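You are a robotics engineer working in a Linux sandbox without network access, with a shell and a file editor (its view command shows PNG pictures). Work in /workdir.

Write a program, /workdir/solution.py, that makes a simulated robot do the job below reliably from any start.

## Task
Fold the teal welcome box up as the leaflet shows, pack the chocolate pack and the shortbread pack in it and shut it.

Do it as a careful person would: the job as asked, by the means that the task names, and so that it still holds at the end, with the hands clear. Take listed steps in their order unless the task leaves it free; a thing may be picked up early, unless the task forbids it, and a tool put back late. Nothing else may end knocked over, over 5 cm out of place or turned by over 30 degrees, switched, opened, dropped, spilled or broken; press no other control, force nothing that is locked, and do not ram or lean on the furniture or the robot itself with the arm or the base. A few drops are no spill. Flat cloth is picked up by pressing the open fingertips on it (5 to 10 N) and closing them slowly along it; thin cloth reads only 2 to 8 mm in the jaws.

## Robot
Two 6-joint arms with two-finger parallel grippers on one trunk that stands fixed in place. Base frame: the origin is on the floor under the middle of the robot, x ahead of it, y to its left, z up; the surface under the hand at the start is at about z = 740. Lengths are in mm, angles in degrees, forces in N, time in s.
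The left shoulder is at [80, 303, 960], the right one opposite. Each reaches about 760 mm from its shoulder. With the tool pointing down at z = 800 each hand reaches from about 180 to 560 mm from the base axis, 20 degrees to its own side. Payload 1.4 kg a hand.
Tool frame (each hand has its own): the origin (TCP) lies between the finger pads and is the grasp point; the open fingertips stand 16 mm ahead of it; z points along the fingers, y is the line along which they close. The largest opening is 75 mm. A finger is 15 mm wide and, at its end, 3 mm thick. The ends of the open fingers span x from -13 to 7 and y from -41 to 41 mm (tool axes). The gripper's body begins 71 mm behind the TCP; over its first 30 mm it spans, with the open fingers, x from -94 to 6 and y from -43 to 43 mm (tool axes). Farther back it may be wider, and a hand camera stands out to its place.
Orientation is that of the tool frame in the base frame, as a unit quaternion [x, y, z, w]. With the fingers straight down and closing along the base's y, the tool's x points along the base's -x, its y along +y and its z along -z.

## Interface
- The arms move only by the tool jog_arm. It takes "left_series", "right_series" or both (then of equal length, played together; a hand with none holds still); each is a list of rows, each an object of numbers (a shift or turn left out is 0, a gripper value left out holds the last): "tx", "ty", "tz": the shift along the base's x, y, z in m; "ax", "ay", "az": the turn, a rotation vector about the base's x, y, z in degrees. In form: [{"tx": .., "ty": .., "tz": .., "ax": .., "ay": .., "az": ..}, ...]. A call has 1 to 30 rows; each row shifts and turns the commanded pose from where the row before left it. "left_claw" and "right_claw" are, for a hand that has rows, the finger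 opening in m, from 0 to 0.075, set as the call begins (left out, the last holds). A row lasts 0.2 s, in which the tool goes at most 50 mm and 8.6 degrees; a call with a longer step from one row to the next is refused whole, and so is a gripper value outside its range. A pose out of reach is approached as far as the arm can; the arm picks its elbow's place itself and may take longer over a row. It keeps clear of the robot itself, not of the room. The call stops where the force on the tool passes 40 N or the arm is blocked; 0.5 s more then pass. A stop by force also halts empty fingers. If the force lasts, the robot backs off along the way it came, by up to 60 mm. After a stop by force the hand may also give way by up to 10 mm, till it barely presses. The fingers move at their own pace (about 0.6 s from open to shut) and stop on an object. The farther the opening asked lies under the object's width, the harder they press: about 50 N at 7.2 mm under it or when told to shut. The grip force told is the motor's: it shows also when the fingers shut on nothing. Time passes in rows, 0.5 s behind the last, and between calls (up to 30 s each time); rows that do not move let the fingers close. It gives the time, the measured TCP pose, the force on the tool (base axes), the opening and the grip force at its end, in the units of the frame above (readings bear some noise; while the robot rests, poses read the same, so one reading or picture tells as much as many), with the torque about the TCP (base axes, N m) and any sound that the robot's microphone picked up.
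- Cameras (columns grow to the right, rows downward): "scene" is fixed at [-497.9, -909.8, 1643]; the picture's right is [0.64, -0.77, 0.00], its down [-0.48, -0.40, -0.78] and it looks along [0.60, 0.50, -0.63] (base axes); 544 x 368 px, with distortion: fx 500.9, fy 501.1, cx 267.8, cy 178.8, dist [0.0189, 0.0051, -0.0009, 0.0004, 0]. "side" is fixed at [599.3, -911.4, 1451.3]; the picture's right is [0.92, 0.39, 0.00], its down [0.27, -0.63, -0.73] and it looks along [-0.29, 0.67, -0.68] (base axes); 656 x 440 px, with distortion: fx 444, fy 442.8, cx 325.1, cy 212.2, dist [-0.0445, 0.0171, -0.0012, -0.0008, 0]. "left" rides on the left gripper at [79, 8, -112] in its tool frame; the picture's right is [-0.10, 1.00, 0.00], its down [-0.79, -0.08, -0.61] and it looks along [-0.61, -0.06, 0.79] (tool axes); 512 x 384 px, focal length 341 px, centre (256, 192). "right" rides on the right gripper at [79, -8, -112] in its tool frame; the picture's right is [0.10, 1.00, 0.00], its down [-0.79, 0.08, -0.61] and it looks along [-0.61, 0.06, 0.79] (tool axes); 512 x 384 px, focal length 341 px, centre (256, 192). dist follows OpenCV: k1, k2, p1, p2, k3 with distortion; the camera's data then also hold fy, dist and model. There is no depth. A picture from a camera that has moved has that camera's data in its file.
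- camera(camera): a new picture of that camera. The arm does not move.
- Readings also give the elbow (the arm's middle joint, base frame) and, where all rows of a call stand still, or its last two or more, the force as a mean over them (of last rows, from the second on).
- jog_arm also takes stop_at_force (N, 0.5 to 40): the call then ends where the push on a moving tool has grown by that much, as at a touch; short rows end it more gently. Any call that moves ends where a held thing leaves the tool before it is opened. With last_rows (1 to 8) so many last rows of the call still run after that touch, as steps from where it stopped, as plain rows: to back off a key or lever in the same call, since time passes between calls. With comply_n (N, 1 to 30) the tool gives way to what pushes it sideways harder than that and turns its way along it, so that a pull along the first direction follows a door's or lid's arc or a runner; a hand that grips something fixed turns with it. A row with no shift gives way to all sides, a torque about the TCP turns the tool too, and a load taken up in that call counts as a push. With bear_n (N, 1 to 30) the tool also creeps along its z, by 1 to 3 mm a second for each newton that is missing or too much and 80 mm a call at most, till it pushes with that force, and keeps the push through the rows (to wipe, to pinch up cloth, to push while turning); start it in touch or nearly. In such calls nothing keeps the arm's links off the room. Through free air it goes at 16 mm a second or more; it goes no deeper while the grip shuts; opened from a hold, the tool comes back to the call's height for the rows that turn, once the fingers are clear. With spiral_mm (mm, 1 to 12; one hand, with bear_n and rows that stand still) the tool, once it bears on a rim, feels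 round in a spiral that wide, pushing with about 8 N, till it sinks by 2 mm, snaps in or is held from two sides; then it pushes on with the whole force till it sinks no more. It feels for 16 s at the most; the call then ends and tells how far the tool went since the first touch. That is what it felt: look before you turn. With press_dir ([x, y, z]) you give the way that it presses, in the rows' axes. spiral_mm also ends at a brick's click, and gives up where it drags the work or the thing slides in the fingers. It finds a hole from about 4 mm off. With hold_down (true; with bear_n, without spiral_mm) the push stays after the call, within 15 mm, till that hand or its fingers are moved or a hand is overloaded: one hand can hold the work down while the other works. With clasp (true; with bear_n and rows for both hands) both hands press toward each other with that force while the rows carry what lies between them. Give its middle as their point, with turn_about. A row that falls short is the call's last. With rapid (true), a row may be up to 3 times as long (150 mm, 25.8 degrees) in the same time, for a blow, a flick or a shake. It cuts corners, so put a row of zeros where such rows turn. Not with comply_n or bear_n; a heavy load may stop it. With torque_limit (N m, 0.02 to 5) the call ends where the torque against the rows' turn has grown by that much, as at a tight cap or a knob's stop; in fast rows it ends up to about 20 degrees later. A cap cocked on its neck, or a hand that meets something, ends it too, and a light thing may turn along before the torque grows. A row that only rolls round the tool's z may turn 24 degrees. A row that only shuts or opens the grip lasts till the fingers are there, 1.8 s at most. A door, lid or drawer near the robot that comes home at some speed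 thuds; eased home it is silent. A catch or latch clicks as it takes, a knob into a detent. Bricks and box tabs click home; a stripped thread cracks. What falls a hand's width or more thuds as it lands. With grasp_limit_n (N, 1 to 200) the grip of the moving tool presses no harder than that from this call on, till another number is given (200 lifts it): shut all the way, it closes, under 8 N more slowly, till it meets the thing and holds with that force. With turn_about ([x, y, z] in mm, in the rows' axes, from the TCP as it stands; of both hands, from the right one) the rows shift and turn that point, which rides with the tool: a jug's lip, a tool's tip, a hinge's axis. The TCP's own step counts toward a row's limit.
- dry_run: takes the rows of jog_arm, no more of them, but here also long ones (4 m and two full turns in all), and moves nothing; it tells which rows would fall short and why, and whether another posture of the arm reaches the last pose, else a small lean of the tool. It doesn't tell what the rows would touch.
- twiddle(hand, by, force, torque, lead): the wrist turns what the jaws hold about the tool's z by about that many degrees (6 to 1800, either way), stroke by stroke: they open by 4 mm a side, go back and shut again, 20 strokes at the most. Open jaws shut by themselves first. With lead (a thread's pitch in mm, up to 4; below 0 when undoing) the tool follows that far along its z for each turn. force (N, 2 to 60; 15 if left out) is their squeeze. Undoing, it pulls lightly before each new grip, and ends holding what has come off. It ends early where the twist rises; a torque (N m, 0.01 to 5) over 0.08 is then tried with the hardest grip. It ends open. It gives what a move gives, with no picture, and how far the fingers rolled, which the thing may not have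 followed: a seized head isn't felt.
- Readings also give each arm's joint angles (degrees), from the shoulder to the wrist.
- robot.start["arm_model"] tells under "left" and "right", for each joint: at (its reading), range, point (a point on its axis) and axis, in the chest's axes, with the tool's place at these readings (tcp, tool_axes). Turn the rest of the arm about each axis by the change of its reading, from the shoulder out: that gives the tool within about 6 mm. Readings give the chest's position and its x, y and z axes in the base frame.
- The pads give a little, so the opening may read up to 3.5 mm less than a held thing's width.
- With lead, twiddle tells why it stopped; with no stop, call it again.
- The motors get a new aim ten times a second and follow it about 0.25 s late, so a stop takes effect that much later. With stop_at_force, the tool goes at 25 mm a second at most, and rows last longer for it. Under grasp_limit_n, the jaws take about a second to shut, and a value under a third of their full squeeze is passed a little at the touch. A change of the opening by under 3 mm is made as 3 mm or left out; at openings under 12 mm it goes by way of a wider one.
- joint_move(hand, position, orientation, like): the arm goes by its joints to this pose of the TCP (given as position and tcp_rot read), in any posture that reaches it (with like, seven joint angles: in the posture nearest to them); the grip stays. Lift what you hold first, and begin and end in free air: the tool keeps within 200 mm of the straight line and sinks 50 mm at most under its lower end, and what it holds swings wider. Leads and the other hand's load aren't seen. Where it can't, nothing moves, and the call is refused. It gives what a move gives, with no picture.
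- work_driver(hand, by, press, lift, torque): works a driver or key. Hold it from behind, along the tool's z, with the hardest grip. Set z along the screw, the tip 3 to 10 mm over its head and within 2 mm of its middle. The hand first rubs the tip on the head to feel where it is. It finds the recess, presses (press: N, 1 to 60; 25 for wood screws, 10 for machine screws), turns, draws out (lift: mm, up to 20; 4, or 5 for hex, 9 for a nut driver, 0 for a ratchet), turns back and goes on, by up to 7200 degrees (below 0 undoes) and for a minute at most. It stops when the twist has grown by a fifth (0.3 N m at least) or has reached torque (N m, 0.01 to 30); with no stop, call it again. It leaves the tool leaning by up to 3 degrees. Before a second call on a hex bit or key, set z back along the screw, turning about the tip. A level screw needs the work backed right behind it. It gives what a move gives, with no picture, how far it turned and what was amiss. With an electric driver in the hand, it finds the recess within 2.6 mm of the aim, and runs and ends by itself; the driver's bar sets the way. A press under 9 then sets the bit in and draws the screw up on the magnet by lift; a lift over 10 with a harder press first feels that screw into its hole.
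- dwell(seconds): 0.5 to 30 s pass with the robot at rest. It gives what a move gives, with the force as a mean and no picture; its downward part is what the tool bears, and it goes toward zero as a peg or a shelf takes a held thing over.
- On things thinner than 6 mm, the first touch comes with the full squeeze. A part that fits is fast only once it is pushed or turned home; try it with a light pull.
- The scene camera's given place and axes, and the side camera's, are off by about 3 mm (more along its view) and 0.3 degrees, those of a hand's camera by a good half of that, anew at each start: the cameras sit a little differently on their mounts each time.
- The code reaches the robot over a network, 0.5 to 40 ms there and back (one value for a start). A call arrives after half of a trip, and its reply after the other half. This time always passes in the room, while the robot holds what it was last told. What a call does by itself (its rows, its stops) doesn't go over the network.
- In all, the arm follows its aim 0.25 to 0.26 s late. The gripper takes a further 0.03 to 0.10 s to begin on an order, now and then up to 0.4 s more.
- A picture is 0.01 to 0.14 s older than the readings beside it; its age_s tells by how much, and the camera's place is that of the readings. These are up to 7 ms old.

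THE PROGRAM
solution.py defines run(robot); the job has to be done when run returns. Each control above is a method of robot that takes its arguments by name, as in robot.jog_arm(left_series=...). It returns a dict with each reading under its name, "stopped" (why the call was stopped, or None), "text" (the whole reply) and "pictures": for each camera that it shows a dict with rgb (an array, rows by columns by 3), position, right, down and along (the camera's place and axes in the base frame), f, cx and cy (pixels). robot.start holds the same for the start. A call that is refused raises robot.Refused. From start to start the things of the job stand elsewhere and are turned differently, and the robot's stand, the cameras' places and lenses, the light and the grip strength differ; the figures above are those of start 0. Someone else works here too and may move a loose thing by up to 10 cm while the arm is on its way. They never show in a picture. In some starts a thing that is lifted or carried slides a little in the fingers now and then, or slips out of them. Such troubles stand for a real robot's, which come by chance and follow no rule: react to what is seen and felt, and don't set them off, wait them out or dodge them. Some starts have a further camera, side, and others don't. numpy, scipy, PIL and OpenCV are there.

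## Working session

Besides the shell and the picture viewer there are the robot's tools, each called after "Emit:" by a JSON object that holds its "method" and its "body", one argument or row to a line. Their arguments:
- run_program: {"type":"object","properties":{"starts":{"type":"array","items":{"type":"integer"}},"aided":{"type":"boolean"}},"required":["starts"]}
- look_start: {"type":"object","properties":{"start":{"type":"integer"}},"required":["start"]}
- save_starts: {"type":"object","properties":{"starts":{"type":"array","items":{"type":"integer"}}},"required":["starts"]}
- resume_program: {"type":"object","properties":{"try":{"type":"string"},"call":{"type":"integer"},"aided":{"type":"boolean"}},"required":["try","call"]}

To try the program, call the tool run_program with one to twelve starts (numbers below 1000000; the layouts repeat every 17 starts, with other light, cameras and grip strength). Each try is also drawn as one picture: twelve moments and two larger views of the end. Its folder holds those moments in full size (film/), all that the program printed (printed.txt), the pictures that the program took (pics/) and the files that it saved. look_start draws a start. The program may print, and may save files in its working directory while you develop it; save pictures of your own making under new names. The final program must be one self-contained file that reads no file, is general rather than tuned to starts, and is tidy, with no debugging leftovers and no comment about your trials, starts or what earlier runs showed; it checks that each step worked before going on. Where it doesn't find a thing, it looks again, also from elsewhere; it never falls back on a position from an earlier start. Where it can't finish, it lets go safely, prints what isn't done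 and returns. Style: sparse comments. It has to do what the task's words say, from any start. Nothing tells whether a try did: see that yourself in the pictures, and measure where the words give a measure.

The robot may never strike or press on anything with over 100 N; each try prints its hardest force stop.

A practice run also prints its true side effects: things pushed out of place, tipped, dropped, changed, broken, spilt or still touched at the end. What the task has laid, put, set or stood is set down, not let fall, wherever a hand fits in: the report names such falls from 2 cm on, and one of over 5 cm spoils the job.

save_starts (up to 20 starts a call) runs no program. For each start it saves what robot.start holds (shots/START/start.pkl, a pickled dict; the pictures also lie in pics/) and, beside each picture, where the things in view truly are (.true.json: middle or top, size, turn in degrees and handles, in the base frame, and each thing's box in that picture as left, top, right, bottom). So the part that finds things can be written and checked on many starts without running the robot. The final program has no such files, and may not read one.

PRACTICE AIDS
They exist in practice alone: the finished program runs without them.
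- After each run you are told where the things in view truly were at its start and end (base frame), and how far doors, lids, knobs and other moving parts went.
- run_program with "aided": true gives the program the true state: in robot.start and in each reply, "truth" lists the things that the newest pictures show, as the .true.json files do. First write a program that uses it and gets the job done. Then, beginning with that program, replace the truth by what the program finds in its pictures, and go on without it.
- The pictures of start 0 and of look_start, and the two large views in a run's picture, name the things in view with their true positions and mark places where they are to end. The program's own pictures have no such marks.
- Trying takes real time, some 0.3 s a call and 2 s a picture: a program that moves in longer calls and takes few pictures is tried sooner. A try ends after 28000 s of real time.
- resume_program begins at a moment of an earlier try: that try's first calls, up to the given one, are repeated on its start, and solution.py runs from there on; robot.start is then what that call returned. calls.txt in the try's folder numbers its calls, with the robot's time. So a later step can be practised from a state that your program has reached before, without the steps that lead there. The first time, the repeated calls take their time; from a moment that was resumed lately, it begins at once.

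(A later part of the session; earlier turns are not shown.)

```bash
cd /workdir/dev; cat arm.py
```

```text
from kin import *
from functools import lru_cache

# ---------------------------------------------------------------- arms

RAD = np.pi / 180
UP = np.array([0, 0, 1.0])
# Calibration: joint zeros, base shift, base tilt, sag, backlash, link lengths, camera shift and turn.
CAL_MEAN = np.r_[np.zeros(11), np.array([0.05, 0, 0.5, 0.5]) * RAD, np.full(6, -0.1 * RAD), np.zeros(10)]
CAL_SD = np.r_[np.array([2, 1.5, 1.5, 3.5, 3.5, 3.5]) * RAD, 10, 10, 10, 0.5 * RAD, 0.5 * RAD,
               np.array([0.12, 0.12, 0.6, 0.6]) * RAD, np.full(6, 0.08 * RAD), 1.5, 1.5, 1.5, 1.5,
               1.2, 1.2, 1.2, np.full(3, 0.2 * RAD)]
STIFF = np.array([80, 80, 80, 10, 10, 10.0])
# How far each joint trails its command: by friction, by friction under load, at rest, and by sag under load.
TRAIL_MEAN = np.array([[0.45, 1.55, 0.9, 1.15, 1.2, 0.8], [0, 0.3, 0, 0, 0, 0], [0, -0.2, 0.3, -0.15, 0, 0], [0] * 6]).T * RAD
TRAIL_SD = np.array([[0.15, 0.3, 0.25, 0.3, 0.3, 0.25], [0.01, 0.2, 0.05, 0.1, 0.05, 0.05],
                     [0.05, 0.5, 0.6, 0.3, 0.1, 0.1], [0.01, 0.3, 0.2, 0.3, 0.15, 0.15]]).T * RAD
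LOAD_MID, LOAD_SPAN = np.array([0, 7.5, 4.6, 0.3, 0, 0]), np.array([1, 4, 1, 0.6, 0.4, 0.4])


JITTER = np.array([0.08, 0.1, 0.2, 0.12, 0.1, 0.1]) * RAD
JOINT_SETS = [np.array([k >> j & 1 for j in range(6)], bool) for k in range(1, 64)]


def gravity(hand, q):
    return joint_loads(hand, tuple(q))


@lru_cache(8)
def joint_loads(hand, q):
    o, axes, _, R = chain(hand, q)
    centres = np.array([(o[1] + o[2]) / 2, (o[2] + o[3]) / 2, (o[3] + o[4]) / 2,
                        o[4] + 20 * R[:, 2], o[4] + 75 * R[:, 2]])
    weight = np.array([14.4, 9.6, 4.6, 3.9, 6.9]) / 1000
    lever = [weight[max(j - 1, 0):] @ (centres[max(j - 1, 0):] - o[j]) for j in range(6)]
    return np.array([a[1] * m[0] - a[0] * m[1] for a, m in zip(axes, lever)])


def jacobian(hand, q, point=(0, 0, 0)):
    o, axes, p, R = chain(hand, q)
    return np.vstack([np.cross(axes, p + R @ point - o).T, axes.T])


def real_fk(hand, q, cal, way=0.0):
    """The true tool pose at the motor readings q, the joints having last moved in the sense of way."""
    load = gravity(hand, q)
    q = q + cal[:6] + cal[15:21] * way
    q[1:5] += cal[11:15] * load[1:5]
    R = rx(cal[9]) @ ry(cal[10]) @ rz(q[0])
    p = np.array([60, 300 * SIGN[hand], 960]) + cal[6:9] + 20 * R[:, 0]
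    R = R @ ry(q[1])
    p = p + (264 + cal[21]) * R[:, 2]
    R = R @ ry(q[2])
    p = p + R @ [245 + cal[22], 0, 60]
    R = R @ ry(q[3])
    p = p + (74 + cal[23]) * R[:, 0]
    R = R @ rz(q[4]) @ rx(q[5])
    return p + R @ [166.3 + cal[24], 0, -44], R @ TOOL0


def finger_points(width, side):
    """Convex pieces of one finger, in the tool frame."""
    levels = [(16, -5, 3), (0, -20, 6.5), (-40, -57, 20), (-58, -94, 27), (-72, -94, 27)]
    rings = [[(x, side * (width / 2 + y), z) for x in (6.5, x0) for y in (0, thick)] for z, x0, thick in levels]
    return [np.array(a + b, float) for a, b in zip(rings, rings[1:])]


def cuboid(lo, hi):
    return np.array([(x, y, z) for x in (lo[0], hi[0]) for y in (lo[1], hi[1]) for z in (lo[2], hi[2])], float)


def hand_pieces(width):
    half = max(45, width / 2 + 27)
    return finger_points(width, 1) + finger_points(width, -1) + [
        cuboid((-94, -half, -101), (7, half, -60)), cuboid((-80, -32, -200), (-13, 32, -101)),
        cuboid((-15, -14, -131), (75, 14, -117)), cuboid((72, -24, -142), (106, 24, -106))]


def arm_links(hand, q):
    """The ends of the links and of the wrist's motor, all about 42 mm in radius."""
    o, axes, _, _ = chain(hand, q)
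    knee = o[2] + rz(q[0]) @ ry(q[1] + q[2]) @ [55, 0, 58]
    return np.array([(o[1], o[2]), (o[2], knee), (knee, o[3]), (o[3], o[4]), (o[4], o[4] + 76 * axes[4])])


def arm_spine(hand, q):
    return np.vstack([np.linspace(a, b, int(np.linalg.norm(b - a) / 36) + 2)[1:] for a, b in arm_links(hand, q)])


class Arm:
    def __init__(self, hand, start):
        self.hand = hand
        self.cal = CAL_MEAN.copy()
        self.trail, self.trail_var = TRAIL_MEAN.copy(), np.array([np.diag(sd ** 2) for sd in TRAIL_SD])
        self.cmd = read_pose(start, hand)
        self.synced = True
        self.read(start)
        self.aim, self.push = self.q.copy(), np.zeros(6)
        p, R = self.cmd
        cam = start['pictures'][hand]
        self.mount = (R.T @ (cam['position'] - p), R.T @ camera_axes(cam))

    def read(self, reply):
        self.q = ik(self.hand, *read_pose(reply, self.hand))[0]
        self.width, self.grip = reply[self.hand + '_width'], reply[self.hand + '_grip_force']
        self.force = np.array(reply[self.hand + '_wrist_force'])
        self.behind = ik(self.hand, *self.cmd)[0] - self.q
        lag, sag = self.band(self.q)
        self.way = np.clip((self.behind - sag) / (0.3 * lag), -1, 1)

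    def band(self, q):
        """Half the width and the middle of the band of commands that leave each joint standing at q."""
        load = (gravity(self.hand, q) - LOAD_MID) / LOAD_SPAN
        return self.trail[:, 0] + self.trail[:, 1] * load, self.trail[:, 2] + self.trail[:, 3] * load

    def learn(self, moved):
        """Refine the bands after a free move that ended with these joint steps."""
        load = (gravity(self.hand, self.q) - LOAD_MID) / LOAD_SPAN
        for j in np.flatnonzero(np.abs(moved) > 0.7 * RAD):
            h = np.array([self.push[j], self.push[j] * load[j], 1, load[j]])
            gain = self.trail_var[j] @ h / (h @ self.trail_var[j] @ h + (0.25 * RAD) ** 2)
            self.trail[j] += gain * np.clip(self.behind[j] - h @ self.trail[j], -RAD, RAD)
            self.trail_var[j] += np.diag([1, 0, 4, 0]) * (0.02 * RAD) ** 2 - np.outer(gain, h @ self.trail_var[j])

    def pose(self):
        return real_fk(self.hand, self.q, self.cal, self.way)

    def camera(self, cal):
        p, R = real_fk(self.hand, self.q, cal, self.way)
        return p + R @ (self.mount[0] + cal[25:28]), R @ rot(cal[28:31]) @ self.mount[1]

    def solve(self, p, R):
        """Motor angles that bring the true tool to this pose, and their margin."""
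        pn, Rn = np.array(p, float), R
        for _ in range(4):
            q = ik(self.hand, pn, Rn)[0]
            pt, Rt = real_fk(self.hand, q, self.cal)
            pn, Rn = pn + p - pt, R @ Rt.T @ Rn
        return ik(self.hand, pn, Rn)

    def strain(self, q, force, point=(0, 0, 16)):
        """How far the joints' commands must lead for a push, kept short of what counts as a blocked arm."""
        lead = jacobian(self.hand, q, point)[:3].T @ force / 1000 / STIFF
        return lead * min(1, 112 / (np.linalg.norm(jacobian(self.hand, q)[:3] @ lead) + 1e-9))

    def command(self, q, force=None, point=(0, 0, 16)):
        """The command that leads the joints to q against their friction, with a push of the tool's point on top."""
        self.push = np.clip(self.push + (q - self.aim) / (0.08 * RAD), -1, 1)
        self.aim = q
        strain = np.zeros(6)
        if force is not None:
            strain = self.strain(q, force, point)
            if force[2] < -2:
                self.push[1] = 1
        lag, sag = self.band(q)
        return np.clip(q + strain + lag * self.push + sag, Q_LO + 0.02, Q_HI - 0.02)

    def row(self, q):
        p, R = fk(self.hand, q)
        step = np.r_[(p - self.cmd[0]) / 1000, np.degrees(rotvec(R @ self.cmd[1].T))]
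        self.cmd = (p, R)
        return step


def claw_value(width):
    return float(np.clip(width, 0, 75)) / 1000


def camera_axes(cam):
    return Rot.from_matrix(np.c_[cam['right'], cam['down'], cam['along']]).as_matrix()


def between(a, b, t):
    return a[0] + (np.asarray(b[0], float) - a[0]) * t, rot(rotvec(b[1] @ a[1].T) * t) @ a[1]


def line(a, b, step=25.0, turn=5.0):
    """Poses from a (left out) to b, at most step mm and turn degrees apart."""
    n = max(np.linalg.norm(np.subtract(b[0], a[0])) / step, np.linalg.norm(rotvec(b[1] @ a[1].T)) / RAD / turn, 1)
    n = int(np.ceil(n))
    return [between(a, b, (k + 1) / n) for k in range(n)]


class Rig:
    """Both arms, moved by true tool poses."""

    def __init__(self, robot):
        self.robot = robot
        self.arms = {h: Arm(h, robot.start) for h in SIGN}
        self.heard = ''

    def take(self, reply):
        for arm in self.arms.values():
            if arm.hand + '_position' in reply:
                arm.read(reply)
        self.heard += ' '.join(s for s in reply['text'].split('\n') if 'sound' in s or 'heard' in s)
        return reply

    def sync(self, arm):
        p, R = fk(arm.hand, arm.q)
        arm.cmd, arm.synced = (p, R), True
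        arm.aim, arm.push = arm.q.copy(), np.zeros(6)
        self.take(self.robot.joint_move(hand=arm.hand, position=p.tolist(),
                                        orientation=Rot.from_matrix(R).as_quat().tolist()))

    def play(self, commands, claws=None, rest=1, **options):
        """Send joint commands, a list for each hand; those of two hands are played together."""
        n = max(len(c) for c in commands.values())
        steps = {h: [] for h in commands}
        for k in range(n):
            new = {h: self.arms[h].row(c[min(k, len(c) - 1)]) for h, c in commands.items()}
            parts = int(np.ceil(max(max(np.linalg.norm(s[:3]) / 0.048, np.linalg.norm(s[3:]) / 8.4, 1e-9)
                                    for s in new.values())))
            for h, s in new.items():
                steps[h] += [s / parts] * parts
        for h in steps:
            steps[h] += [np.zeros(6)] * rest
        for k in range(0, len(next(iter(steps.values()))), 30):
            args = {h + '_series': [dict(zip(('tx', 'ty', 'tz', 'ax', 'ay', 'az'), map(float, s))) for s in rows[k:k + 30]]
                    for h, rows in steps.items()}
            args.update({h + '_claw': claw_value(w) for h, w in (claws or {}).items()})
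            reply = self.take(self.robot.jog_arm(**args, **options))
            if reply['stopped'] or 'out of reach' in reply['text']:
                for h in commands:
                    self.arms[h].synced = False
                return False
        return True

    def follow(self, paths, claws=None, force=None, rest=1, point=(0, 0, 16), **options):
        """Lead the hands through true poses, one each row."""
        commands = {}
        for h, path in paths.items():
            arm = self.arms[h]
            if not arm.synced:
                self.sync(arm)
            commands[h] = [arm.command(arm.solve(*pose[:2])[0], pose[2] if len(pose) > 2 else (force or {}).get(h), point)
                           for pose in path]
        return self.play(commands, claws, rest, **options)

    def target(self, hand):
        arm = self.arms[hand]
        return real_fk(hand, arm.aim if arm.synced else arm.q, arm.cal)

    def go(self, hand, p, R, step=25.0, turn=5.0, claw=None, force=None, rest=1, **options):
        return self.follow({hand: line(self.target(hand), (p, R), step, turn)}, None if claw is None else {hand: claw},
                           {hand: force}, rest, **options)

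    def grip(self, hand, width, rows=3, **options):
        return self.take(self.robot.jog_arm(**{hand + '_series': [{'tx': 0.0}] * rows, hand + '_claw': claw_value(width)}, **options))

    def land(self, hand, p, R, point, rise=12.0, within=1.8, care=np.diag([1.0, 1, 0])):
        """Set a point of the hand down, and again with a correction while the readings put it beside its place."""
        shift = np.zeros(3)
        for k in range(5):
            self.go(hand, p + shift + rise * UP, R, 12, rest=0)
            self.go(hand, p + shift - 3 * UP, R, 5)
            at, axes = self.arms[hand].pose()
            error = care @ (p + R @ point - at - axes @ point)
            if np.linalg.norm(error) < within + 0.3 * k:
                break
            shift += 0.85 * error
        return error

    def settle(self, hand, p, R, within=1.0, tries=5, point=(0, 0, 16), lever=25):
        """Bring a point of a free hand to its place by the readings, with the joints that answer best."""
        arm = self.arms[hand]
        goal = p + R @ point
        for k in range(tries + 1):
            at, axes = arm.pose()
            error = np.r_[goal - at - axes @ point, lever * rotvec(R @ axes.T)]
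            if np.linalg.norm(error) < within or k == tries:
                return np.linalg.norm(error)
            J = jacobian(hand, arm.q, point) * np.repeat([1, lever], 3)[:, None]
            lag, sag = arm.band(arm.q)
            taut = (arm.behind - sag) / lag
            reach = np.linalg.norm(J[:3], axis=0)
            best = (np.inf, None)
            for use in JOINT_SETS:
                step = np.zeros(6)
                step[use] = np.linalg.solve(J[:, use].T @ J[:, use] + 100 * np.eye(use.sum()), J[:, use].T @ error)
                doubt = JITTER * reach * np.where(taut * np.sign(step) > 0.6, 1, 1.6) * use
                cost = ((J @ step - error) ** 2).sum() + (doubt ** 2).sum()
                best = min(best, (cost, step), key=lambda b: b[0])
            step, now = best[1], arm.q + arm.behind
            fresh = arm.q + step + sag + 0.9 * lag * np.sign(step)
            nudge = np.where(taut * np.sign(step) > 0.8, now + step, fresh)
            arm.aim, arm.push = arm.q + step, np.where(step != 0, np.sign(step), np.clip(taut, -1, 1))
            self.play({hand: [np.where(step != 0, nudge, now)]})
```

```bash
cd /workdir/dev; cat folds.py
```

```text
from job import *

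# ---------------------------------------------------------------- moves

LENGTH = {'side': 49.2, 'front': 49.2, 'inner': 48.1, 'top': 54.8, 'flap': 40.8, 'wing': 40.8, 'front ear': 60.7, 'back ear': 56.7}
PLACES = {'side': (0, -35, 35), 'inner': (0, -15, 15), 'top': (0, -15, 15), 'flap': (0, -40, 40), 'wing': (222, 205, 240)}


def kind(name):
    return name.strip('+-')


def carried_by(name):
    return [n for n, moved in zip(NAMES, MOVED_BY[:, CREASES.index(name)]) if moved]


def sets_to(angle):
    """Where a crease comes to rest after it has been held at an angle."""
    return max(0.65 * (angle - 11), 0)


def swung(pose, origin, turn):
    R = rot(turn)
    return origin + R @ (pose[0] - origin), R @ pose[1]


def lowest_corner(R, ys):
    corners = np.array([(x, y, 16.0) for x in (-5, 6) for y in ys])
    return corners[(corners @ R[2]).argmin()]


def bearing(hand, p):
    return np.degrees(np.arctan2(p[1] - 300 * SIGN[hand], p[0] - 60))


def give(cell, hand, pose, push):
    """How far the arm yields to a push."""
    q = ik(hand, *pose)[0]
    return np.linalg.norm(jacobian(hand, q)[:3] @ cell.arms[hand].strain(q, push / 10)) * 10


class Hold:
    """Shut fingers pressing the card on the table."""

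    def __init__(self, cell, force, hand, x, y, turn, lean, spin):
        self.hand, self.push, self.options = hand, -force * UP, (hand, x, y, turn, lean, spin)
        at = cell.spot(x, y, 2 * HALF)
        ahead = bearing(hand, at)
        self.R = leaning(ahead + turn, lean, ahead + spin)
        self.tip = lowest_corner(self.R, (-3, 3))
        self.p = at - self.R @ self.tip
        self.cost = give(cell, hand, (self.p, self.R), self.push) / 300

    def outline(self):
        return [(self.p, self.R, 0, self.push), (self.p + 60 * UP, self.R, 0, 0 * UP)]


class Drag:
    """Both open fingertips pressing on the card and taking it along."""

    def __init__(self, cell, place, hand, y, spin, lean):
        self.hand, self.options = hand, (hand, y, spin, lean)
        at, now = cell.spot(0, y, 2 * HALF), cell.belief.place
        across = heading(bearing(hand, at) + spin)
        self.R = frame(-UP + np.tan(lean * RAD) * np.cross(across, UP), across)
        self.tip = lowest_corner(self.R, [0])
        self.p, self.centre = at - self.R @ self.tip, cell.spot(0, 0)
        self.shift, self.turn = np.r_[place[:2] - now[:2], 0], (place[2] - now[2] + np.pi) % (2 * np.pi) - np.pi
        self.cost = 0.1 * (abs(y) != 106) + give(cell, hand, (self.p, self.R), -9 * UP) / 200

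    def at(self, t, height=0.0):
        p, R = swung((self.p, self.R), self.centre, UP * self.turn * t)
        return p + self.shift * t + height * UP, R

    def outline(self):
        return [(*self.at(t, height), 75, -9 * UP * (height == 0)) for t, height in ((0, 40), (0, 0), (0.5, 0), (1, 0), (1, 40))]


class Crease:
    """A panel's crease in the room, at one place along it."""

    def __init__(self, cell, name, shift):
        parent, at, axis, _ = PANELS[name]
        R, t = (part[NAMES.index(parent)] for part in panel_frames(cell.belief.place, cell.belief.angles))
        self.length = LENGTH[kind(name)]
        self.origin = R @ [*np.add(at, np.abs(axis) * shift), 0] + t
        self.axis, self.normal = R @ [*axis, 0], R[:, 2]
        self.out = np.cross(self.normal, self.axis)

    def along(self, angle):
        return self.out * np.cos(angle * RAD) + self.normal * np.sin(angle * RAD)


class Pinch(Crease):
    """One fingertip stands on the lying card behind a crease, while the other takes the panel's edge up and over."""
    push = -20 * UP

    def __init__(self, cell, name, rest, back, top, hand, flip, lean, shift):
        super().__init__(cell, name, shift)
        self.hand, self.flip, self.rest, self.back, self.top = hand, flip, rest, back, top
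        self.options = (hand, flip, lean, shift, top, round(back))
        self.reach = self.length * np.cos(rest * RAD)
        self.wide = 75 if rest > 50 else self.reach + back + 3
        self.R = frame(-UP + np.tan(lean * RAD) * self.axis, -flip * self.out)
        self.corner = lowest_corner(self.R, [0])[0]
        self.foot = self.origin - back * self.out + HALF * UP
        self.cost = (abs(shift - PLACES[kind(name)][0]) / 1000 + abs(lean) / 200 - top / 60 +
                     give(cell, hand, self.pose(top, 50), self.push) / 350)

    def tip(self, width, outer=False):
        return np.array([self.corner, self.flip * (-width / 2 if outer else width / 2 + 3), 16])

    def tips(self, arm):
        p, R = arm.pose()
        return np.array([self.tip(arm.width, outer) for outer in (False, True)]) @ R.T + p

    def pose(self, roll, width, height=0.0):
        R = rot(self.axis * roll * RAD) @ self.R
        return self.foot + height * UP - R @ self.tip(width), R

    def holding(self, angle):
        """The roll and the opening at which the outer finger holds the panel at an angle."""
        roll = np.clip(angle - 80, 0, self.top)
        tilt = (angle - roll) * RAD
        if tilt < np.pi / 2:
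            return roll, self.back * np.cos(roll * RAD) + self.length * np.cos(tilt) - 3
        return roll, (self.back * np.sin(angle * RAD) + HALF * (1 + np.cos(angle * RAD))) / np.sin(tilt) - 3

    def outline(self):
        rise = self.length * np.sin(self.rest * RAD) + 25
        return [(*self.pose(roll, width, height), width, self.push * (height == 0))
                for roll, width, height in ((0, self.wide, rise), (-3, self.wide, 0), (self.top, self.wide, 0),
                                            (self.top, self.wide if self.back < 12 else 12, 0))]


class Grasp(Crease):
    """A panel held by its faces and turned about its crease, between the angles low and high."""

    def __init__(self, cell, name, low, high, hand, flip, lean, shift):
        super().__init__(cell, name, shift)
        self.hand, self.low, self.high, self.options = hand, low, high, (hand, flip, lean, shift, low, high)
        self.R = frame(-self.out * np.cos(lean * RAD) + self.axis * np.sin(lean * RAD), flip * self.normal)
        self.tip = np.array([6.0 if self.R[:, 0] @ self.out < 0 else -5.0, 0, 16])
        self.cost = 0.03 * (shift != PLACES[kind(name)][0]) + abs(lean) / 200 + (low - high) / 60

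    def pose(self, angle, depth=18.0):
        R = rot(self.axis * angle * RAD) @ self.R
        return self.origin + self.along(angle) * (self.length - depth) - R @ self.tip, R

    def edge(self, angle):
        return self.origin + self.along(angle) * self.length - self.along(angle + 90) * HALF

    def depth(self, angle):
        """How deep the edge of a low panel can lie between the fingers."""
        return min((self.edge(angle)[2] - 3 * self.along(self.low + 90)[2] - TABLE - 1) / self.along(self.low)[2], 18)

    def scoop(self, angle, width, depth, gap=0.0):
        """The open hand with its outer finger behind the edge of a low panel."""
        R = self.pose(self.low)[1]
        return self.edge(angle) - depth * self.along(self.low) + (width / 2 - gap) * self.along(self.low + 90) - R @ self.tip, R

    def outline(self):
        return [(*self.scoop(20, 60, depth, 8), 60, 0 * UP) for depth in (-30, 14)] + [
            (*self.pose(angle), 3, 0 * UP) for angle in np.linspace(self.low, self.high, 4)]


# ---------------------------------------------------------------- folding


class Folder(Cell):
    def wait(self, seconds):
        self.take(self.robot.dwell(seconds=seconds))

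    def drag(self, place):
        moves = [Drag(self, place, hand, y, spin, lean) for hand in SIGN for y in (-106, 0, 106, 200)
                 for spin in range(0, 360, 30) for lean in (-25, -10, 10, 25)]
        drag = self.best(moves, (), 'move the box')
        hand = drag.hand
        self.travel(hand, *drag.at(0, 25), 75)
        self.go(hand, *drag.at(0, -1), 8)
        self.follow({hand: [(*drag.at(0), -9 * UP)] * 2}, point=drag.tip)
        start = self.arms[hand].pose()
        way = drag.at(1)[0] - drag.p
        n = int(max(np.linalg.norm(way) / 10, abs(drag.turn) / RAD / 2)) + 2
        pull = 4 * way / (np.linalg.norm(way) + 5) - 9 * UP
        self.follow({hand: [(*drag.at(k / n), pull) for k in range(n + 1)]}, point=drag.tip)
        extra, twist = np.zeros(3), 0.0
        for _ in range(4):
            p, R = self.arms[hand].pose()
            short, askew = (way - p + start[0]) * [1, 1, 0], drag.turn - rotvec(R @ start[1].T)[2]
            if np.linalg.norm(short) < 4 and abs(askew) < 1.5 * RAD:
                break
            extra, twist = extra + short, twist + askew
            goal = drag.at(1)
            self.follow({hand: [(goal[0] + extra, rz(twist) @ goal[1], pull)] * 2}, point=drag.tip)
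        p, R = self.arms[hand].pose()
        self.follow({hand: [(p, R, -5 * UP)] + [(p + height * UP, R) for height in (2, 12, 25, 40)]})
        self.belief.place[:] += [*drag.shift[:2], drag.turn]
        self.belief.loosen(6, 4)
        return hand

    def best(self, moves, skip, purpose):
        """The best of the moves for one hand, with the other hand put out of its way."""
        moves = self.choose(moves, skip)
        if not moves:
            raise Trouble(f'no hand can {purpose}')
        self.note(purpose, None, moves[0].options, round(moves[0].fit, 2))
        self.park(OTHER[moves[0].hand])
        return moves[0]

    def pair(self, moves, skip, spots, force):
        """The best move together with the other hand's hold on one of the spots."""
        moves = self.choose(moves, skip)[:14]
        holds = self.choose([Hold(self, force, hand, x, y, turn, lean, spin) for hand in {OTHER[move.hand] for move in moves}
                             for x, y in spots for turn in (-60, -30, 0, 30, 60) for lean in (20, 40) for spin in (90, 180, 270)], ())
        best = (-np.inf, None, None)
        for move in moves:
            space = self.beside(move)
            for hold in holds:
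                if hold.hand != move.hand and min(move.fit, hold.fit) - move.cost - hold.cost > best[0]:
                    fit = min(move.fit, hold.fit, (space.gaps(space.arm.solve(hold.p, hold.R)[0], 0)[1] - 20) / 25)
                    if fit > 0:
                        best = max(best, (fit - move.cost - hold.cost, move, hold), key=lambda b: b[0])
        if best[1] is None:
            raise Trouble('there is no room for both hands')
        self.note('pair', None, best[1].options, round(best[1].fit, 2), best[2].options, round(best[0] + best[1].cost + best[2].cost, 2))
        return best[1:]

    def hold(self, hold):
        hand = hold.hand
        self.travel(hand, hold.p + 30 * UP, hold.R, 0)
        self.go(hand, hold.p - UP, hold.R, 8)
        self.follow({hand: [(hold.p - UP, hold.R, share * hold.push) for share in (0.25, 0.5, 0.75, 1)]}, point=hold.tip)

    def unhold(self, hold):
        self.follow({hold.hand: [(hold.p, hold.R, share * hold.push) for share in (0.6, 0.3, 0)] +
                     [(hold.p + height * UP, hold.R) for height in (10, 25, 45, 60)]}, point=hold.tip)

    def pinch_for(self, name, rest, back):
        return self.best([Pinch(self, name, rest, back, top, hand, flip, lean, shift) for hand in SIGN for flip in (1, -1)
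                          for top in (24, 30, 36) for lean in (-35, -25, -12, 12, 25, 35) for shift in PLACES[kind(name)]],
                         carried_by(name), f'bend the {name}')

    def stand(self, pinch, rolls, width, claw=None, share=1.0, rest=0):
        """Roll and open the hand about its standing fingertip."""
        self.follow({pinch.hand: [pinch.pose(roll, width, -1) for roll in rolls]}, claw and {pinch.hand: claw},
                    {pinch.hand: share * pinch.push}, rest, pinch.tip(width))

    def anchor(self, pinch):
        hand, width = pinch.hand, pinch.wide
        self.travel(hand, *pinch.outline()[0][:3])
        self.land(hand, *pinch.pose(2, width), pinch.tip(width), care=np.outer(pinch.out, pinch.out))
        self.stand(pinch, [2], width, share=0.5)
        self.stand(pinch, [2], width)
        if self.arms[hand].force[2] < 19:
            pinch.push = pinch.push * min(21 / max(self.arms[hand].force[2], 1), 1.35)
            self.stand(pinch, [2], width)

    def nip(self, pinch):
        """Bring the outer fingertip down till it all but touches the table, and close till it meets the edge."""
        arm, roll, claw, drop = self.arms[pinch.hand], 2.0, pinch.wide, 1.6
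        for _ in range(26):
            before = pinch.tips(arm)
            missing = drop - before[0, 2] + before[1, 2]
            if missing > 0.25 and claw == pinch.wide and roll > -9 or missing < -1.2 and claw == pinch.wide:
                roll -= np.sign(missing) * np.clip(0.8 * abs(missing), 0.5, 2)
                self.stand(pinch, [roll], claw)
                continue
            claw -= 3.1
            self.stand(pinch, [roll] * 2, claw, claw)
            inner, outer = (pinch.tips(arm) - before) @ pinch.out
            self.note(' nip', pinch, round(roll, 1))
            if arm.grip > 5:
                return roll, claw
            if inner > 0.5 - outer or claw < pinch.reach - 6:
                drop += 1 if claw < pinch.reach - 6 else -0.9
                roll, claw = roll + 2.5, pinch.wide
                self.stand(pinch, [roll] * 2, claw, claw)
                if abs((pinch.tips(arm)[0] - pinch.foot) @ pinch.out) > 5:
                    break
        return roll, claw

    def leave(self, pinch, roll, width):
        hand, now = pinch.hand, self.arms[pinch.hand].width
        for w in np.linspace(now, width, int((width - now) / 14) + 2)[1:]:
            self.stand(pinch, [roll], w, w, 0.6)
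        self.stand(pinch, [roll], width, share=0.25)
        self.follow({hand: [pinch.pose(roll * (1 - k / 8), width, 12 * k) for k in range(1, 7)]})

    def pry(self, name):
        """Pinch a lying panel between its edge and its crease, and roll it up till it keeps a bend."""
        pinch = self.pinch_for(name, max(self.belief.angle(name), 0), 8)
        arm = self.arms[pinch.hand]
        self.anchor(pinch)
        roll, claw = self.nip(pinch)
        pinch.foot = pinch.foot + pinch.out * ((pinch.tips(arm)[0] - pinch.foot) @ pinch.out)
        trace = []
        for k, ahead in enumerate(np.linspace(roll + 2, pinch.top, 9)):
            if arm.grip < 1.5:
                break
            roll = ahead
            self.stand(pinch, [roll - 2 * (k > 0), roll], arm.width)
            while k == 0 and 3 < arm.grip < 10 and arm.width > pinch.reach:
                claw -= 3.1
                self.grip(pinch.hand, claw, 2)
            trace.append(f'{arm.width:.0f}/{arm.grip:.0f}')
        self.note(f' roll {roll:.0f}', None, *trace)
        self.wait(6 if roll > 10 else 0.5)
        self.leave(pinch, roll, claw + 12)
        return self.check(pinch.hand, name, sets_to(pinch.rest + roll))

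    def seize(self, grasp, angle):
        """Take a panel that rests at this angle by its faces. It rights itself between the closing fingers."""
        hand, arm, depth = grasp.hand, self.arms[grasp.hand], grasp.depth(angle)
        width = min(depth * np.tan((grasp.low - angle) * RAD) + 18, 56) if angle < grasp.low else 30
        self.travel(hand, *grasp.scoop(angle, 60, -25, 8), 60)
        self.go(hand, *grasp.scoop(angle, 60, -4, 8), 8)
        self.go(hand, *grasp.scoop(angle, 60, depth + 1, 8), 6)
        self.note('down', hand, self.in_box(grasp.scoop(angle, 60, depth, 8)[0]) - self.in_box(arm.pose()[0]), round(depth, 1))
        self.follow({hand: [grasp.scoop(angle, width, depth + 1, 3)]}, {hand: width})
        self.follow({hand: [grasp.scoop(a, 3, depth + 2) for a in np.linspace(angle, grasp.low, 3)]}, {hand: 0}, rest=2)
        self.note('shut', hand, arm.grip)
        return depth if arm.width > 1.2 else 0

    def bend(self, grasp, depth, start, end):
        angles = np.linspace(start, end, int(abs(end - start) / 5) + 2)[1:]
        self.follow({grasp.hand: [grasp.pose(angle, depth) for angle in angles]})
        self.note(f'bend {end:.0f}', grasp.hand)

    def release(self, grasp, angle):
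        self.grip(grasp.hand, 30)
        self.go(grasp.hand, *grasp.pose(angle, -25), 12)

    def turn_up(self, name, goal):
        """Take a panel by its faces and hold it over till the crease has set."""
        angle = self.belief.angle(name)
        grasp = self.best([Grasp(self, name, low, high, hand, flip, lean, shift) for hand in SIGN for flip in (1, -1)
                           for low in (65, 72, 80) for high in (110, 120, 130, goal) for lean in range(-45, 46, 15)
                           for shift in PLACES[kind(name)]], carried_by(name), f'take hold of the {name}')
        depth, rest = self.seize(grasp, angle), sets_to(grasp.high)
        if depth:
            self.bend(grasp, depth, grasp.low, grasp.high)
            self.wait(9)
            self.bend(grasp, depth, grasp.high, rest + 4)
        self.release(grasp, rest if depth else grasp.low)
        return self.check(grasp.hand, name, rest if depth else angle, 10)

    def press_over(self, name, goal, back):
        """Close the fingers on a standing panel till it lies over at an angle, and hold it there till the crease has set."""
        rest = self.belief.angle(name)
        pinch = self.pinch_for(name, rest, back)
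        self.anchor(pinch)
        arm, claw = self.arms[pinch.hand], pinch.wide
        for angle in np.r_[rest, np.linspace(90, goal + 8, 7)]:
            roll, width = pinch.holding(angle)
            claw = min(width, claw - 3.1)
            self.stand(pinch, [roll], claw)
            self.grip(pinch.hand, claw, 1)
            if angle > goal - 5:
                self.note(f' over {angle:.0f}', pinch)
            if angle > goal - 15 and arm.grip > 3:
                break
        self.wait(10)
        self.leave(pinch, roll, 70)
        return self.check(pinch.hand, name, sets_to(goal), 8)

    def crease(self, name, enough, goal, back):
        """Work a panel up from the table and over toward the goal angle, till it rests high enough."""
        for _ in range(9):
            angle = self.belief.angle(name)
            if angle > enough:
                return
            if angle < 18:
                self.pry(name)
            elif angle < 55:
                self.turn_up(name, goal)
            else:
                self.press_over(name, goal, back)
        raise Trouble(f'the {name} does not stay up')
```

```bash
cd /workdir/dev; cat box.py job.py plan.py
```

```text
from arm import *

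# ---------------------------------------------------------------- the box

HALF = 1.5
FLOOR = TABLE + HALF


def mirrored(points):
    return [(-x, y) for x, y in points][::-1]


def make_panels():
    """Name: parent, a point of the crease, the crease's axis, outline on the flat blank (x right, y to the lid)."""
    def both(half):
        return half + mirrored(half)
    panels = {
        'base': (None, None, None, both([(91.5, -81.5), (91.5, 81.5)])),
        'front': ('base', (0, -81.5), (-1, 0), both([(93.5, -130.7), (93.5, -81.5)])),
        'top': ('front', (0, -130.7), (-1, 0), both([(88.5, -137.4), (88.5, -130.7)])),
        'inner': ('top', (0, -137.4), (-1, 0),
                  both([(34, -185.5), (35, -188.6), (66, -188.6), (67, -185.5), (86, -185.5), (88.5, -137.4)])),
        'back': ('base', (0, 81.5), (1, 0), both([(91, 81.5), (91, 130.6)])),
        'lid': ('back', (0, 130.6), (1, 0), both([(87.2, 130.6), (87.2, 283.7)])),
        'flap': ('lid', (0, 283.7), (1, 0), both([(82.3, 283.7), (71, 324.5)]))}
    halves = {
        'side': ('base', (91.5, 0), (0, -1), [(91.5, -78.3), (140.7, -78.3), (140.7, 78.3), (91.5, 78.3)]),
        'front ear': ('side', (0, -78.3), (-1, 0), [(95, -139), (129, -139), (138.7, -118.2), (138.7, -78.3), (95, -78.3)]),
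        'back ear': ('side', (0, 78.3), (1, 0), [(95, 78.3), (138.7, 78.3), (138.7, 114), (129, 135), (95, 135)]),
        'wing': ('lid', (87.2, 0), (0, -1),
                 [(87.2, 137.3), (99.6, 141), (110.2, 152), (120.4, 168), (128, 182), (128, 262), (87.2, 277.3)])}
    for sign, mark in ((1, '+'), (-1, '-')):
        for name, (parent, at, axis, outline) in halves.items():
            panels[name + mark] = (parent + mark if parent == 'side' else parent, (sign * at[0], at[1]),
                                   (axis[0], sign * axis[1]), outline if sign > 0 else mirrored(outline))
    return panels


PANELS = make_panels()
NAMES = list(PANELS)
CREASES = NAMES[1:]
OUTLINES = [np.array([(x, y, 0.0) for x, y in PANELS[n][3]]) for n in NAMES]
MOVED_BY = np.zeros((len(NAMES), len(CREASES)), bool)
for _k, _name in enumerate(CREASES):
    MOVED_BY[_k + 1] = MOVED_BY[NAMES.index(PANELS[_name][0])]
    MOVED_BY[_k + 1, _k] = True
CREASE_AT, CREASE_AXIS = (np.array([(*PANELS[name][k], 0.0) for name in CREASES]) for k in (1, 2))


def panel_frames(place, angles):
    """Rotation and shift of each panel from the flat blank to the room; place is x, y and yaw."""
    Rs, ts = [rz(place[2])], [np.array([place[0], place[1], FLOOR])]
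    for name, angle in zip(CREASES, angles):
        parent, at, axis, _ = PANELS[name]
        k, at = NAMES.index(parent), np.array([*at, 0.0])
        turn = rot(np.array([*axis, 0.0]) * angle)
        Rs.append(Rs[k] @ turn)
        ts.append(ts[k] + Rs[k] @ (at - turn @ at))
    return np.array(Rs), np.array(ts)


def edge_samples(step=5.0):
    """Points on the panels' edges: panel, point, outward normal, and the crease that the edge lies on or -1."""
    out = []
    for k, outline in enumerate(OUTLINES):
        for a, b in zip(outline, np.roll(outline, -1, 0)):
            length = np.linalg.norm(b - a)
            along = (b - a) / length
            normal = np.array([along[1], -along[0], 0])
            crease = -1
            for c, name in enumerate(CREASES):
                parent, at, axis, _ = PANELS[name]
                on_line = all(abs((e[0] - at[0]) * axis[1] - (e[1] - at[1]) * axis[0]) < 0.01 for e in (a, b))
                if on_line and NAMES[k] in (name, parent):
                    crease = c
            if length > 11:
                out += [(k, a + along * t, normal, crease) for t in np.linspace(3, length - 3, int(length / step))]
    return [np.array(column) for column in zip(*out)]


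EDGE_PANEL, EDGE_POINT, EDGE_NORMAL, EDGE_CREASE = edge_samples()
FINE = 4
BLANK = np.full((560 * FINE, 320 * FINE), -1, np.int16)
for _k, _outline in enumerate(OUTLINES):
    cv2.fillPoly(BLANK, [np.int32(np.round((_outline[:, :2] + [160, 210]) * FINE * 16))], _k, shift=4)


def cast(origin, rays, Rs, ts):
    """The panel that each ray from one point meets first (or -1), and whether it meets a teal face or a cut edge."""
    o = np.float32(np.einsum('ki,kij->kj', origin - ts, Rs))
    d = np.float32(Rs.transpose(0, 2, 1) @ rays.T)
    d[:, 2] = np.where(np.abs(d[:, 2]) < 1e-6, 1e-6, d[:, 2])
    own = np.arange(len(NAMES))[:, None]
    best, face = np.full(d[:, 0].shape, np.inf, np.float32), None
    for level in (-1, 0, 1):
        s = (level * HALF * np.sign(d[:, 2]) - o[:, 2:]) / d[:, 2]
        cell = cv2.remap(BLANK, *(np.clip(o[:, j:j + 1] + (160, 210)[j] + s * d[:, j], -9, 600) * FINE for j in (0, 1)),
                         cv2.INTER_NEAREST, borderValue=-1)
        face = cell >= 0 if face is None else face
        best = np.where((cell == own) & (s > 0), np.minimum(best, s), best)
    first, each = best.argmin(0), np.arange(len(rays))
    met = np.isfinite(best[first, each])
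    return np.where(met, first, -1), met & face[first, each]
from plan import *


class Trouble(Exception):
    pass


class Pack:
    def __init__(self, size, centre, yaw):
        self.size, self.centre, self.yaw = np.array(size, float), np.array(centre, float), yaw

    def corners(self):
        return cuboid(-self.size / 2, self.size / 2) @ rz(self.yaw).T + self.centre

    def cloud(self):
        return surface(self.corners(), 6)


class Cell(Rig):
    """The robot with what it knows of the table."""

    def __init__(self, robot):
        super().__init__(robot)
        self.belief = Belief(self.arms)
        self.fixtures = np.array([[2000.0, 0, 0]])
        self.packs = {}
        self.random = np.random.default_rng(0)

    def spot(self, x, y, z=0.0):
        """A point of the box's frame (z over the table) in the room."""
        place = self.belief.place
        return rz(place[2]) @ [x, y, z] + [place[0], place[1], TABLE]

    def way(self, x, y, z=0.0):
        return rz(self.belief.place[2]) @ [x, y, z]

    def in_box(self, p):
        return (p - self.spot(0, 0)) @ rz(self.belief.place[2])

    def space(self, hand, skip=None, postures=None):
        """The room for a hand; for work on the panels in skip, without these and without what lies flat."""
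        frames = zip(NAMES, PANEL_CLOUDS, *panel_frames(self.belief.place, self.belief.angles))
        things = [cloud @ R.T + t for name, cloud, R, t in frames if name not in (skip or ())]
        things = np.vstack(things + [pack.cloud() for pack in self.packs.values()] + [[[3000, 0, 1000]]])
        other = self.arms[OTHER[hand]]
        return Space(self.arms[hand], other, postures or [(other.q, other.width)],
                     things if skip is None else things[things[:, 2] > TABLE + 8], self.fixtures)

    def beside(self, move):
        """The room for the other hand during a move."""
        arm = self.arms[move.hand]
        return self.space(OTHER[move.hand], (), [(arm.solve(*pose[:2])[0], pose[2]) for pose in move.outline()])

    def choose(self, moves, skip):
        """The moves that fit while the other hand is parked, best first. A move has a hand, an outline of poses and a cost."""
        spaces = {hand: self.space(hand, skip, [(ik(OTHER[hand], *HOME[OTHER[hand]])[0], 75)]) for hand in SIGN}
        for move in moves:
            move.fit = spaces[move.hand].rate(move.outline())
        return sorted((move for move in moves if move.fit > 0), key=lambda move: move.cost - move.fit)

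    def route(self, hand, goal, width, space=None, room=25.0):
        """Joint rows from here to the goal angles that keep clear of everything, or None."""
        arm, space = self.arms[hand], space or self.space(hand)
        start = arm.aim if arm.synced else arm.q
        width = max(width, arm.width)
        ends = [np.array(space.gaps(q, width)) for q in (start, goal)]

        def raised(q, by):
            p, R = fk(hand, q)
            inward = unit([60 - p[0], 300 * SIGN[hand] - p[1], 0])
            for lean, back in ((0, 0), (10, 0), (20, 0), (20, 40), (30, 80)):
                up, margin = ik(hand, p + by * UP + back * inward, rot(np.cross(UP, inward) * lean * RAD) @ R)
                if margin > 0.05:
                    return up
            return q

        def clear(rows):
            tips = np.array([fk(hand, q)[0] for q in [start] + rows])
            gone = np.r_[0, np.cumsum(np.linalg.norm(np.diff(tips, axis=0), axis=1))][1:]
            for q, s in zip(rows, gone):
                need = np.minimum(room, np.minimum(ends[0] + 0.25 * s, ends[1] + 0.25 * (gone[-1] - s)) - 3)
                if (np.array(space.gaps(q, width)) < need).any():
                    return False
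            return True
        home = ik(hand, *HOME[hand])[0]
        for first, last, via in ((0, 0, []), (0, 60, []), (60, 0, []), (60, 60, []), (120, 120, []), (200, 200, []),
                                 (60, 60, [home]), (140, 140, [home]), (220, 220, [home])):
            stops = [start] + ([raised(start, first)] if first else []) + via + ([raised(goal, last)] if last else []) + [goal]
            if clear([q for a, b in zip(stops, stops[1:]) for q in joint_line(hand, a, b, 20, 5)]):
                return [q for a, b in zip(stops, stops[1:]) for q in joint_line(hand, a, b)]
        return None

    def travel(self, hand, p, R, width=None, room=25.0):
        arm = self.arms[hand]
        if not arm.synced:
            self.sync(arm)
        goal, margin = arm.solve(p, R)
        rows = self.route(hand, goal, arm.width if width is None else width, room=room) if margin > 0.02 else None
        if rows is None:
            raise Trouble(f'the {hand} hand has no free way to {np.round(p)}')
        self.run_rows(hand, rows, width)

    def run_rows(self, hand, rows, width=None):
        arm = self.arms[hand]
        rows = rows[:-1] + [rows[-1] + 0.3 * (([arm.aim] + rows)[-2] - rows[-1]), rows[-1]]
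        moved = rows[-1] - ([arm.aim] * 3 + rows)[-4]
        if self.play({hand: [arm.command(q) for q in rows]}, None if width is None else {hand: width}):
            arm.learn(moved * (moved * arm.push > 0) * (np.abs(arm.push) == 1))

    def picture(self, name):
        return self.robot.camera(camera=name)['pictures'][name]

    def look(self, name, *sweep):
        return self.belief.update(name, self.picture(name), *sweep)[1] > SURE

    def worth(self, hand, q, blank):
        """How much a picture from these joint angles would tell."""
        belief, arm = self.belief, self.arms[hand]
        kept, arm.q = arm.q, q
        view = belief.view(hand, blank)
        A = belief.sensitivity(hand, blank)
        arm.q = kept
        uv, _, J, _ = visible_edges(view, belief.place, belief.angles)
        J = J[view.inside(uv, 100, 15)]
        H = J.T @ J
        noise = np.diag(np.r_[np.full(3, 0.6), np.full(3, 0.12 * RAD), np.zeros(len(H) - 6)] ** 2)
        H = H @ np.linalg.inv(np.eye(len(H)) + noise @ H)
        return np.linalg.slogdet(np.eye(len(H)) + A @ belief.P @ A.T @ H)[1] * min(1, len(J) / 60)

    def survey(self, hand, at=None, spread=110.0, sweep=(), tries=24):
        """Take the hand's camera where it learns most about the box, and look."""
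        arm, space = self.arms[hand], self.space(hand)
        if not arm.synced:
            self.sync(arm)
        blank = dict(rgb=np.zeros((384, 512, 3), np.uint8), f=340.6, cx=256, cy=192)
        unsure = np.sqrt(np.trace(self.belief.P[self.belief.SLOT[hand], self.belief.SLOT[hand]][3:6, 3:6])) > 4 * RAD
        centre = self.spot(0, 30) if at is None else at
        options = []
        for _ in range(600):
            aim = centre + np.r_[self.random.uniform(-spread, spread, 2), 0]
            ahead = np.degrees(np.arctan2(aim[1] - 300 * SIGN[hand], aim[0] - 60))
            R = leaning(ahead + self.random.uniform(-90, 90), self.random.uniform(-10, 40), ahead + 180 + self.random.uniform(-95, 95))
            sight = R @ unit([-0.42, 0, 0.9])
            p = aim - sight * self.random.uniform(210, 360) - R @ arm.mount[0]
            q, margin = ik(hand, p, R)
            if margin > 0.15 and sight[2] < -0.5 and min(space.gaps(q, 75)) > (60 if unsure else 35):
                options.append((self.worth(hand, q, blank) - 0.7 * np.abs(q - arm.q).max(), len(options), q))
                if len(options) == tries:
                    break
        for _, _, q in sorted(options, reverse=True)[:6]:
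            rows = self.route(hand, q, 75, space, 45 if unsure else 25)
            if rows:
                self.run_rows(hand, rows, 75)
                return self.look(hand, *sweep)
        return False

    def locate(self, hand, at=None, spread=110.0):
        for _ in range(4):
            if self.survey(hand, at, spread):
                return
            self.belief.loosen(5, 2)
            at, spread = None, 110.0
        raise Trouble('the box is not to be seen where it was')

    def check(self, hand, name, angle, spread=10.0):
        """See where a crease has come to rest."""
        self.belief.expect(name, angle, spread)
        self.belief.loosen(6, 2)
        k, scores = NAMES.index(name), np.zeros(len(SWEEP))
        for tries in range(5):
            R, t = (part[k] for part in panel_frames(self.belief.place, self.belief.angles))
            seen = self.survey(hand, (R @ OUTLINES[k].mean(0) + t) * [1, 1, 0] + TABLE * UP, 45 + 15 * tries, (name, scores))
            lead = scores.max() - scores[np.abs(SWEEP - SWEEP[scores.argmax()]) > 12].max()
            if seen and lead > 16 - 4 * tries and self.belief.doubt(name) < 2 + tries:
                return self.belief.angle(name)
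            self.belief.expect(name, self.belief.angle(name), spread)
            if not seen:
                self.belief.loosen(creases=6)
        raise Trouble(f'the {name} is not to be seen')

    def park(self, hand):
        if np.linalg.norm(self.arms[hand].pose()[0] - HOME[hand][0]) > 40:
            self.travel(hand, *HOME[hand])


OTHER = {'left': 'right', 'right': 'left'}
HOME = {h: (np.array([290, 400 * s, 990.0]), leaning(20 * s, 15, 180 + 20 * s)) for h, s in SIGN.items()}
from see import *
from functools import lru_cache
from scipy.spatial import ConvexHull, cKDTree

# ---------------------------------------------------------------- room to move


def surface(corners, step):
    points = [corners]
    for a, b, c in corners[ConvexHull(corners).simplices]:
        n = int(max(np.linalg.norm(b - a), np.linalg.norm(c - a), np.linalg.norm(c - b)) / step) + 1
        i, j = np.indices((n + 1, n + 1)).reshape(2, -1)
        points.append(a + (np.outer(i, b - a) + np.outer(j, c - a))[i + j <= n] / n)
    points = np.vstack(points)
    return points[np.unique(np.round(points / step), axis=0, return_index=True)[1]]


@lru_cache(None)
def hand_cloud(width):
    return np.vstack([surface(piece, 6 if k in (0, 4) else 14) for k, piece in enumerate(hand_pieces(width))])


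PANEL_CLOUDS = []
for _k in range(len(NAMES)):
    _cells = np.argwhere(BLANK[::5 * FINE, ::5 * FINE] == _k)[:, ::-1] * 5.0 - [160, 210]
    PANEL_CLOUDS.append(np.vstack([np.c_[_cells, np.zeros(len(_cells))], EDGE_POINT[EDGE_PANEL == _k]]))


def box_cloud(place, angles):
    return np.vstack([c @ R.T + t for c, R, t in zip(PANEL_CLOUDS, *panel_frames(place, angles))])


def box_distance(points, corners):
    return np.linalg.norm(np.maximum(np.maximum(corners.min(0) - points, points - corners.max(0)), 0), axis=1).min()


MAST = cuboid((-60, -50, 0), (45, 50, 1500))


class Space:
    """What one hand has to keep clear of."""

    def __init__(self, arm, other, postures, things, fixtures):
        """postures: the joint angles and openings that the other arm has or will have."""
        self.arm = arm
        poses = [(*real_fk(other.hand, q, other.cal), width) for q, width in postures]
        self.other_hand = cKDTree(np.vstack([hand_cloud(round(width)) @ R.T + p for p, R, width in poses]))
        self.other_arm = cKDTree(np.vstack([arm_spine(other.hand, q) for q, _ in postures]))
        self.things, self.fixtures = cKDTree(things), cKDTree(fixtures)

    def guarded(self, q, width):
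        """Distance of a commanded pose from where the robot's own guard would hold it back."""
        p, R = fk(self.arm.hand, q)
        local = hand_cloud(round(width))
        return min(box_distance(local[local[:, 0] < 8] @ R.T + p, PLATFORM) - 43,
                   box_distance(local[local[:, 0] >= 8] @ R.T + p, PLATFORM) - 29)

    def rate(self, poses):
        """How well the hand fits into these poses (position, axes, opening, push): 1 is roomy, under 0 it does not."""
        solved = [self.arm.solve(*pose[:2]) for pose in poses]
        marks = [min(margin for _, margin in solved) / RAD - 6]
        if marks[0] < 0 or max(np.abs(a[0] - b[0]).max() for a in solved for b in solved) > 3.3:
            return -1.0
        work = rest = guard = np.inf
        for (p, R, width, push), (q, _) in zip(poses, solved):
            local = hand_cloud(round(width))
            cloud = local @ R.T + p
            work = min(work, self.things.query(cloud, distance_upper_bound=40)[0].min(), cloud[local[:, 2] < -20, 2].min() - TABLE)
            rest = min(rest, self.gaps(q, width)[1])
            lead = self.arm.strain(q, push)
            guard = min(guard, self.guarded(q, width), self.guarded(q + lead, width))
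            marks.append(min((q + lead - Q_LO).min(), (Q_HI - q - lead).min()) / RAD - 3)
        self.marks = np.array([min(marks) / 16, (work - 4) / 14, (rest - 10) / 25, (guard - 8) / 20])
        return min(self.marks.min(), 1)

    def gaps(self, q, width):
        """Distances to the work and the table, and to the robot and the furniture."""
        p, R = real_fk(self.arm.hand, q, self.arm.cal)
        cloud, spine = hand_cloud(round(width)) @ R.T + p, arm_spine(self.arm.hand, q)

        def near(tree, points, bound=70):
            return min(tree.query(points, distance_upper_bound=bound)[0].min(), bound)
        work = min(near(self.things, cloud), cloud[:, 2].min() - TABLE)
        rest = min(near(self.other_hand, cloud), near(self.other_arm, cloud, 112) - 42, near(self.other_hand, spine, 112) - 42,
                   near(self.other_arm, spine, 154) - 84, near(self.fixtures, cloud), near(self.fixtures, spine, 112) - 42,
                   box_distance(cloud, PLATFORM) - 12, self.guarded(q, width) + 15, box_distance(cloud, MAST), box_distance(spine, MAST) - 42)
        return work, rest


def joint_line(hand, a, b, step=40.0, turn=7.0):
    reach = np.linalg.norm(jacobian(hand, (a + b) / 2) @ (b - a) * [1, 1, 1, 0, 0, 0])
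    n = int(np.ceil(max(reach / step, np.abs(b - a).max() / RAD / turn, 1)))
    return [a + (b - a) * (k + 1) / n for k in range(n)]


def frame(z, y):
    """Tool axes with the fingers along z and closing as nearly along y as can be."""
    z = unit(z)
    y = unit(y - z * (z @ y))
    return np.c_[np.cross(y, z), y, z]


def heading(degrees):
    return np.array([np.cos(degrees * RAD), np.sin(degrees * RAD), 0])


def leaning(toward, lean, spin):
    """Tool axes: fingers down with the camera on the side spin, then tipped by lean so that they point toward a heading."""
    return rot(np.cross(heading(toward), UP) * lean * RAD) @ rz((spin - 180) * RAD) @ DOWN
```

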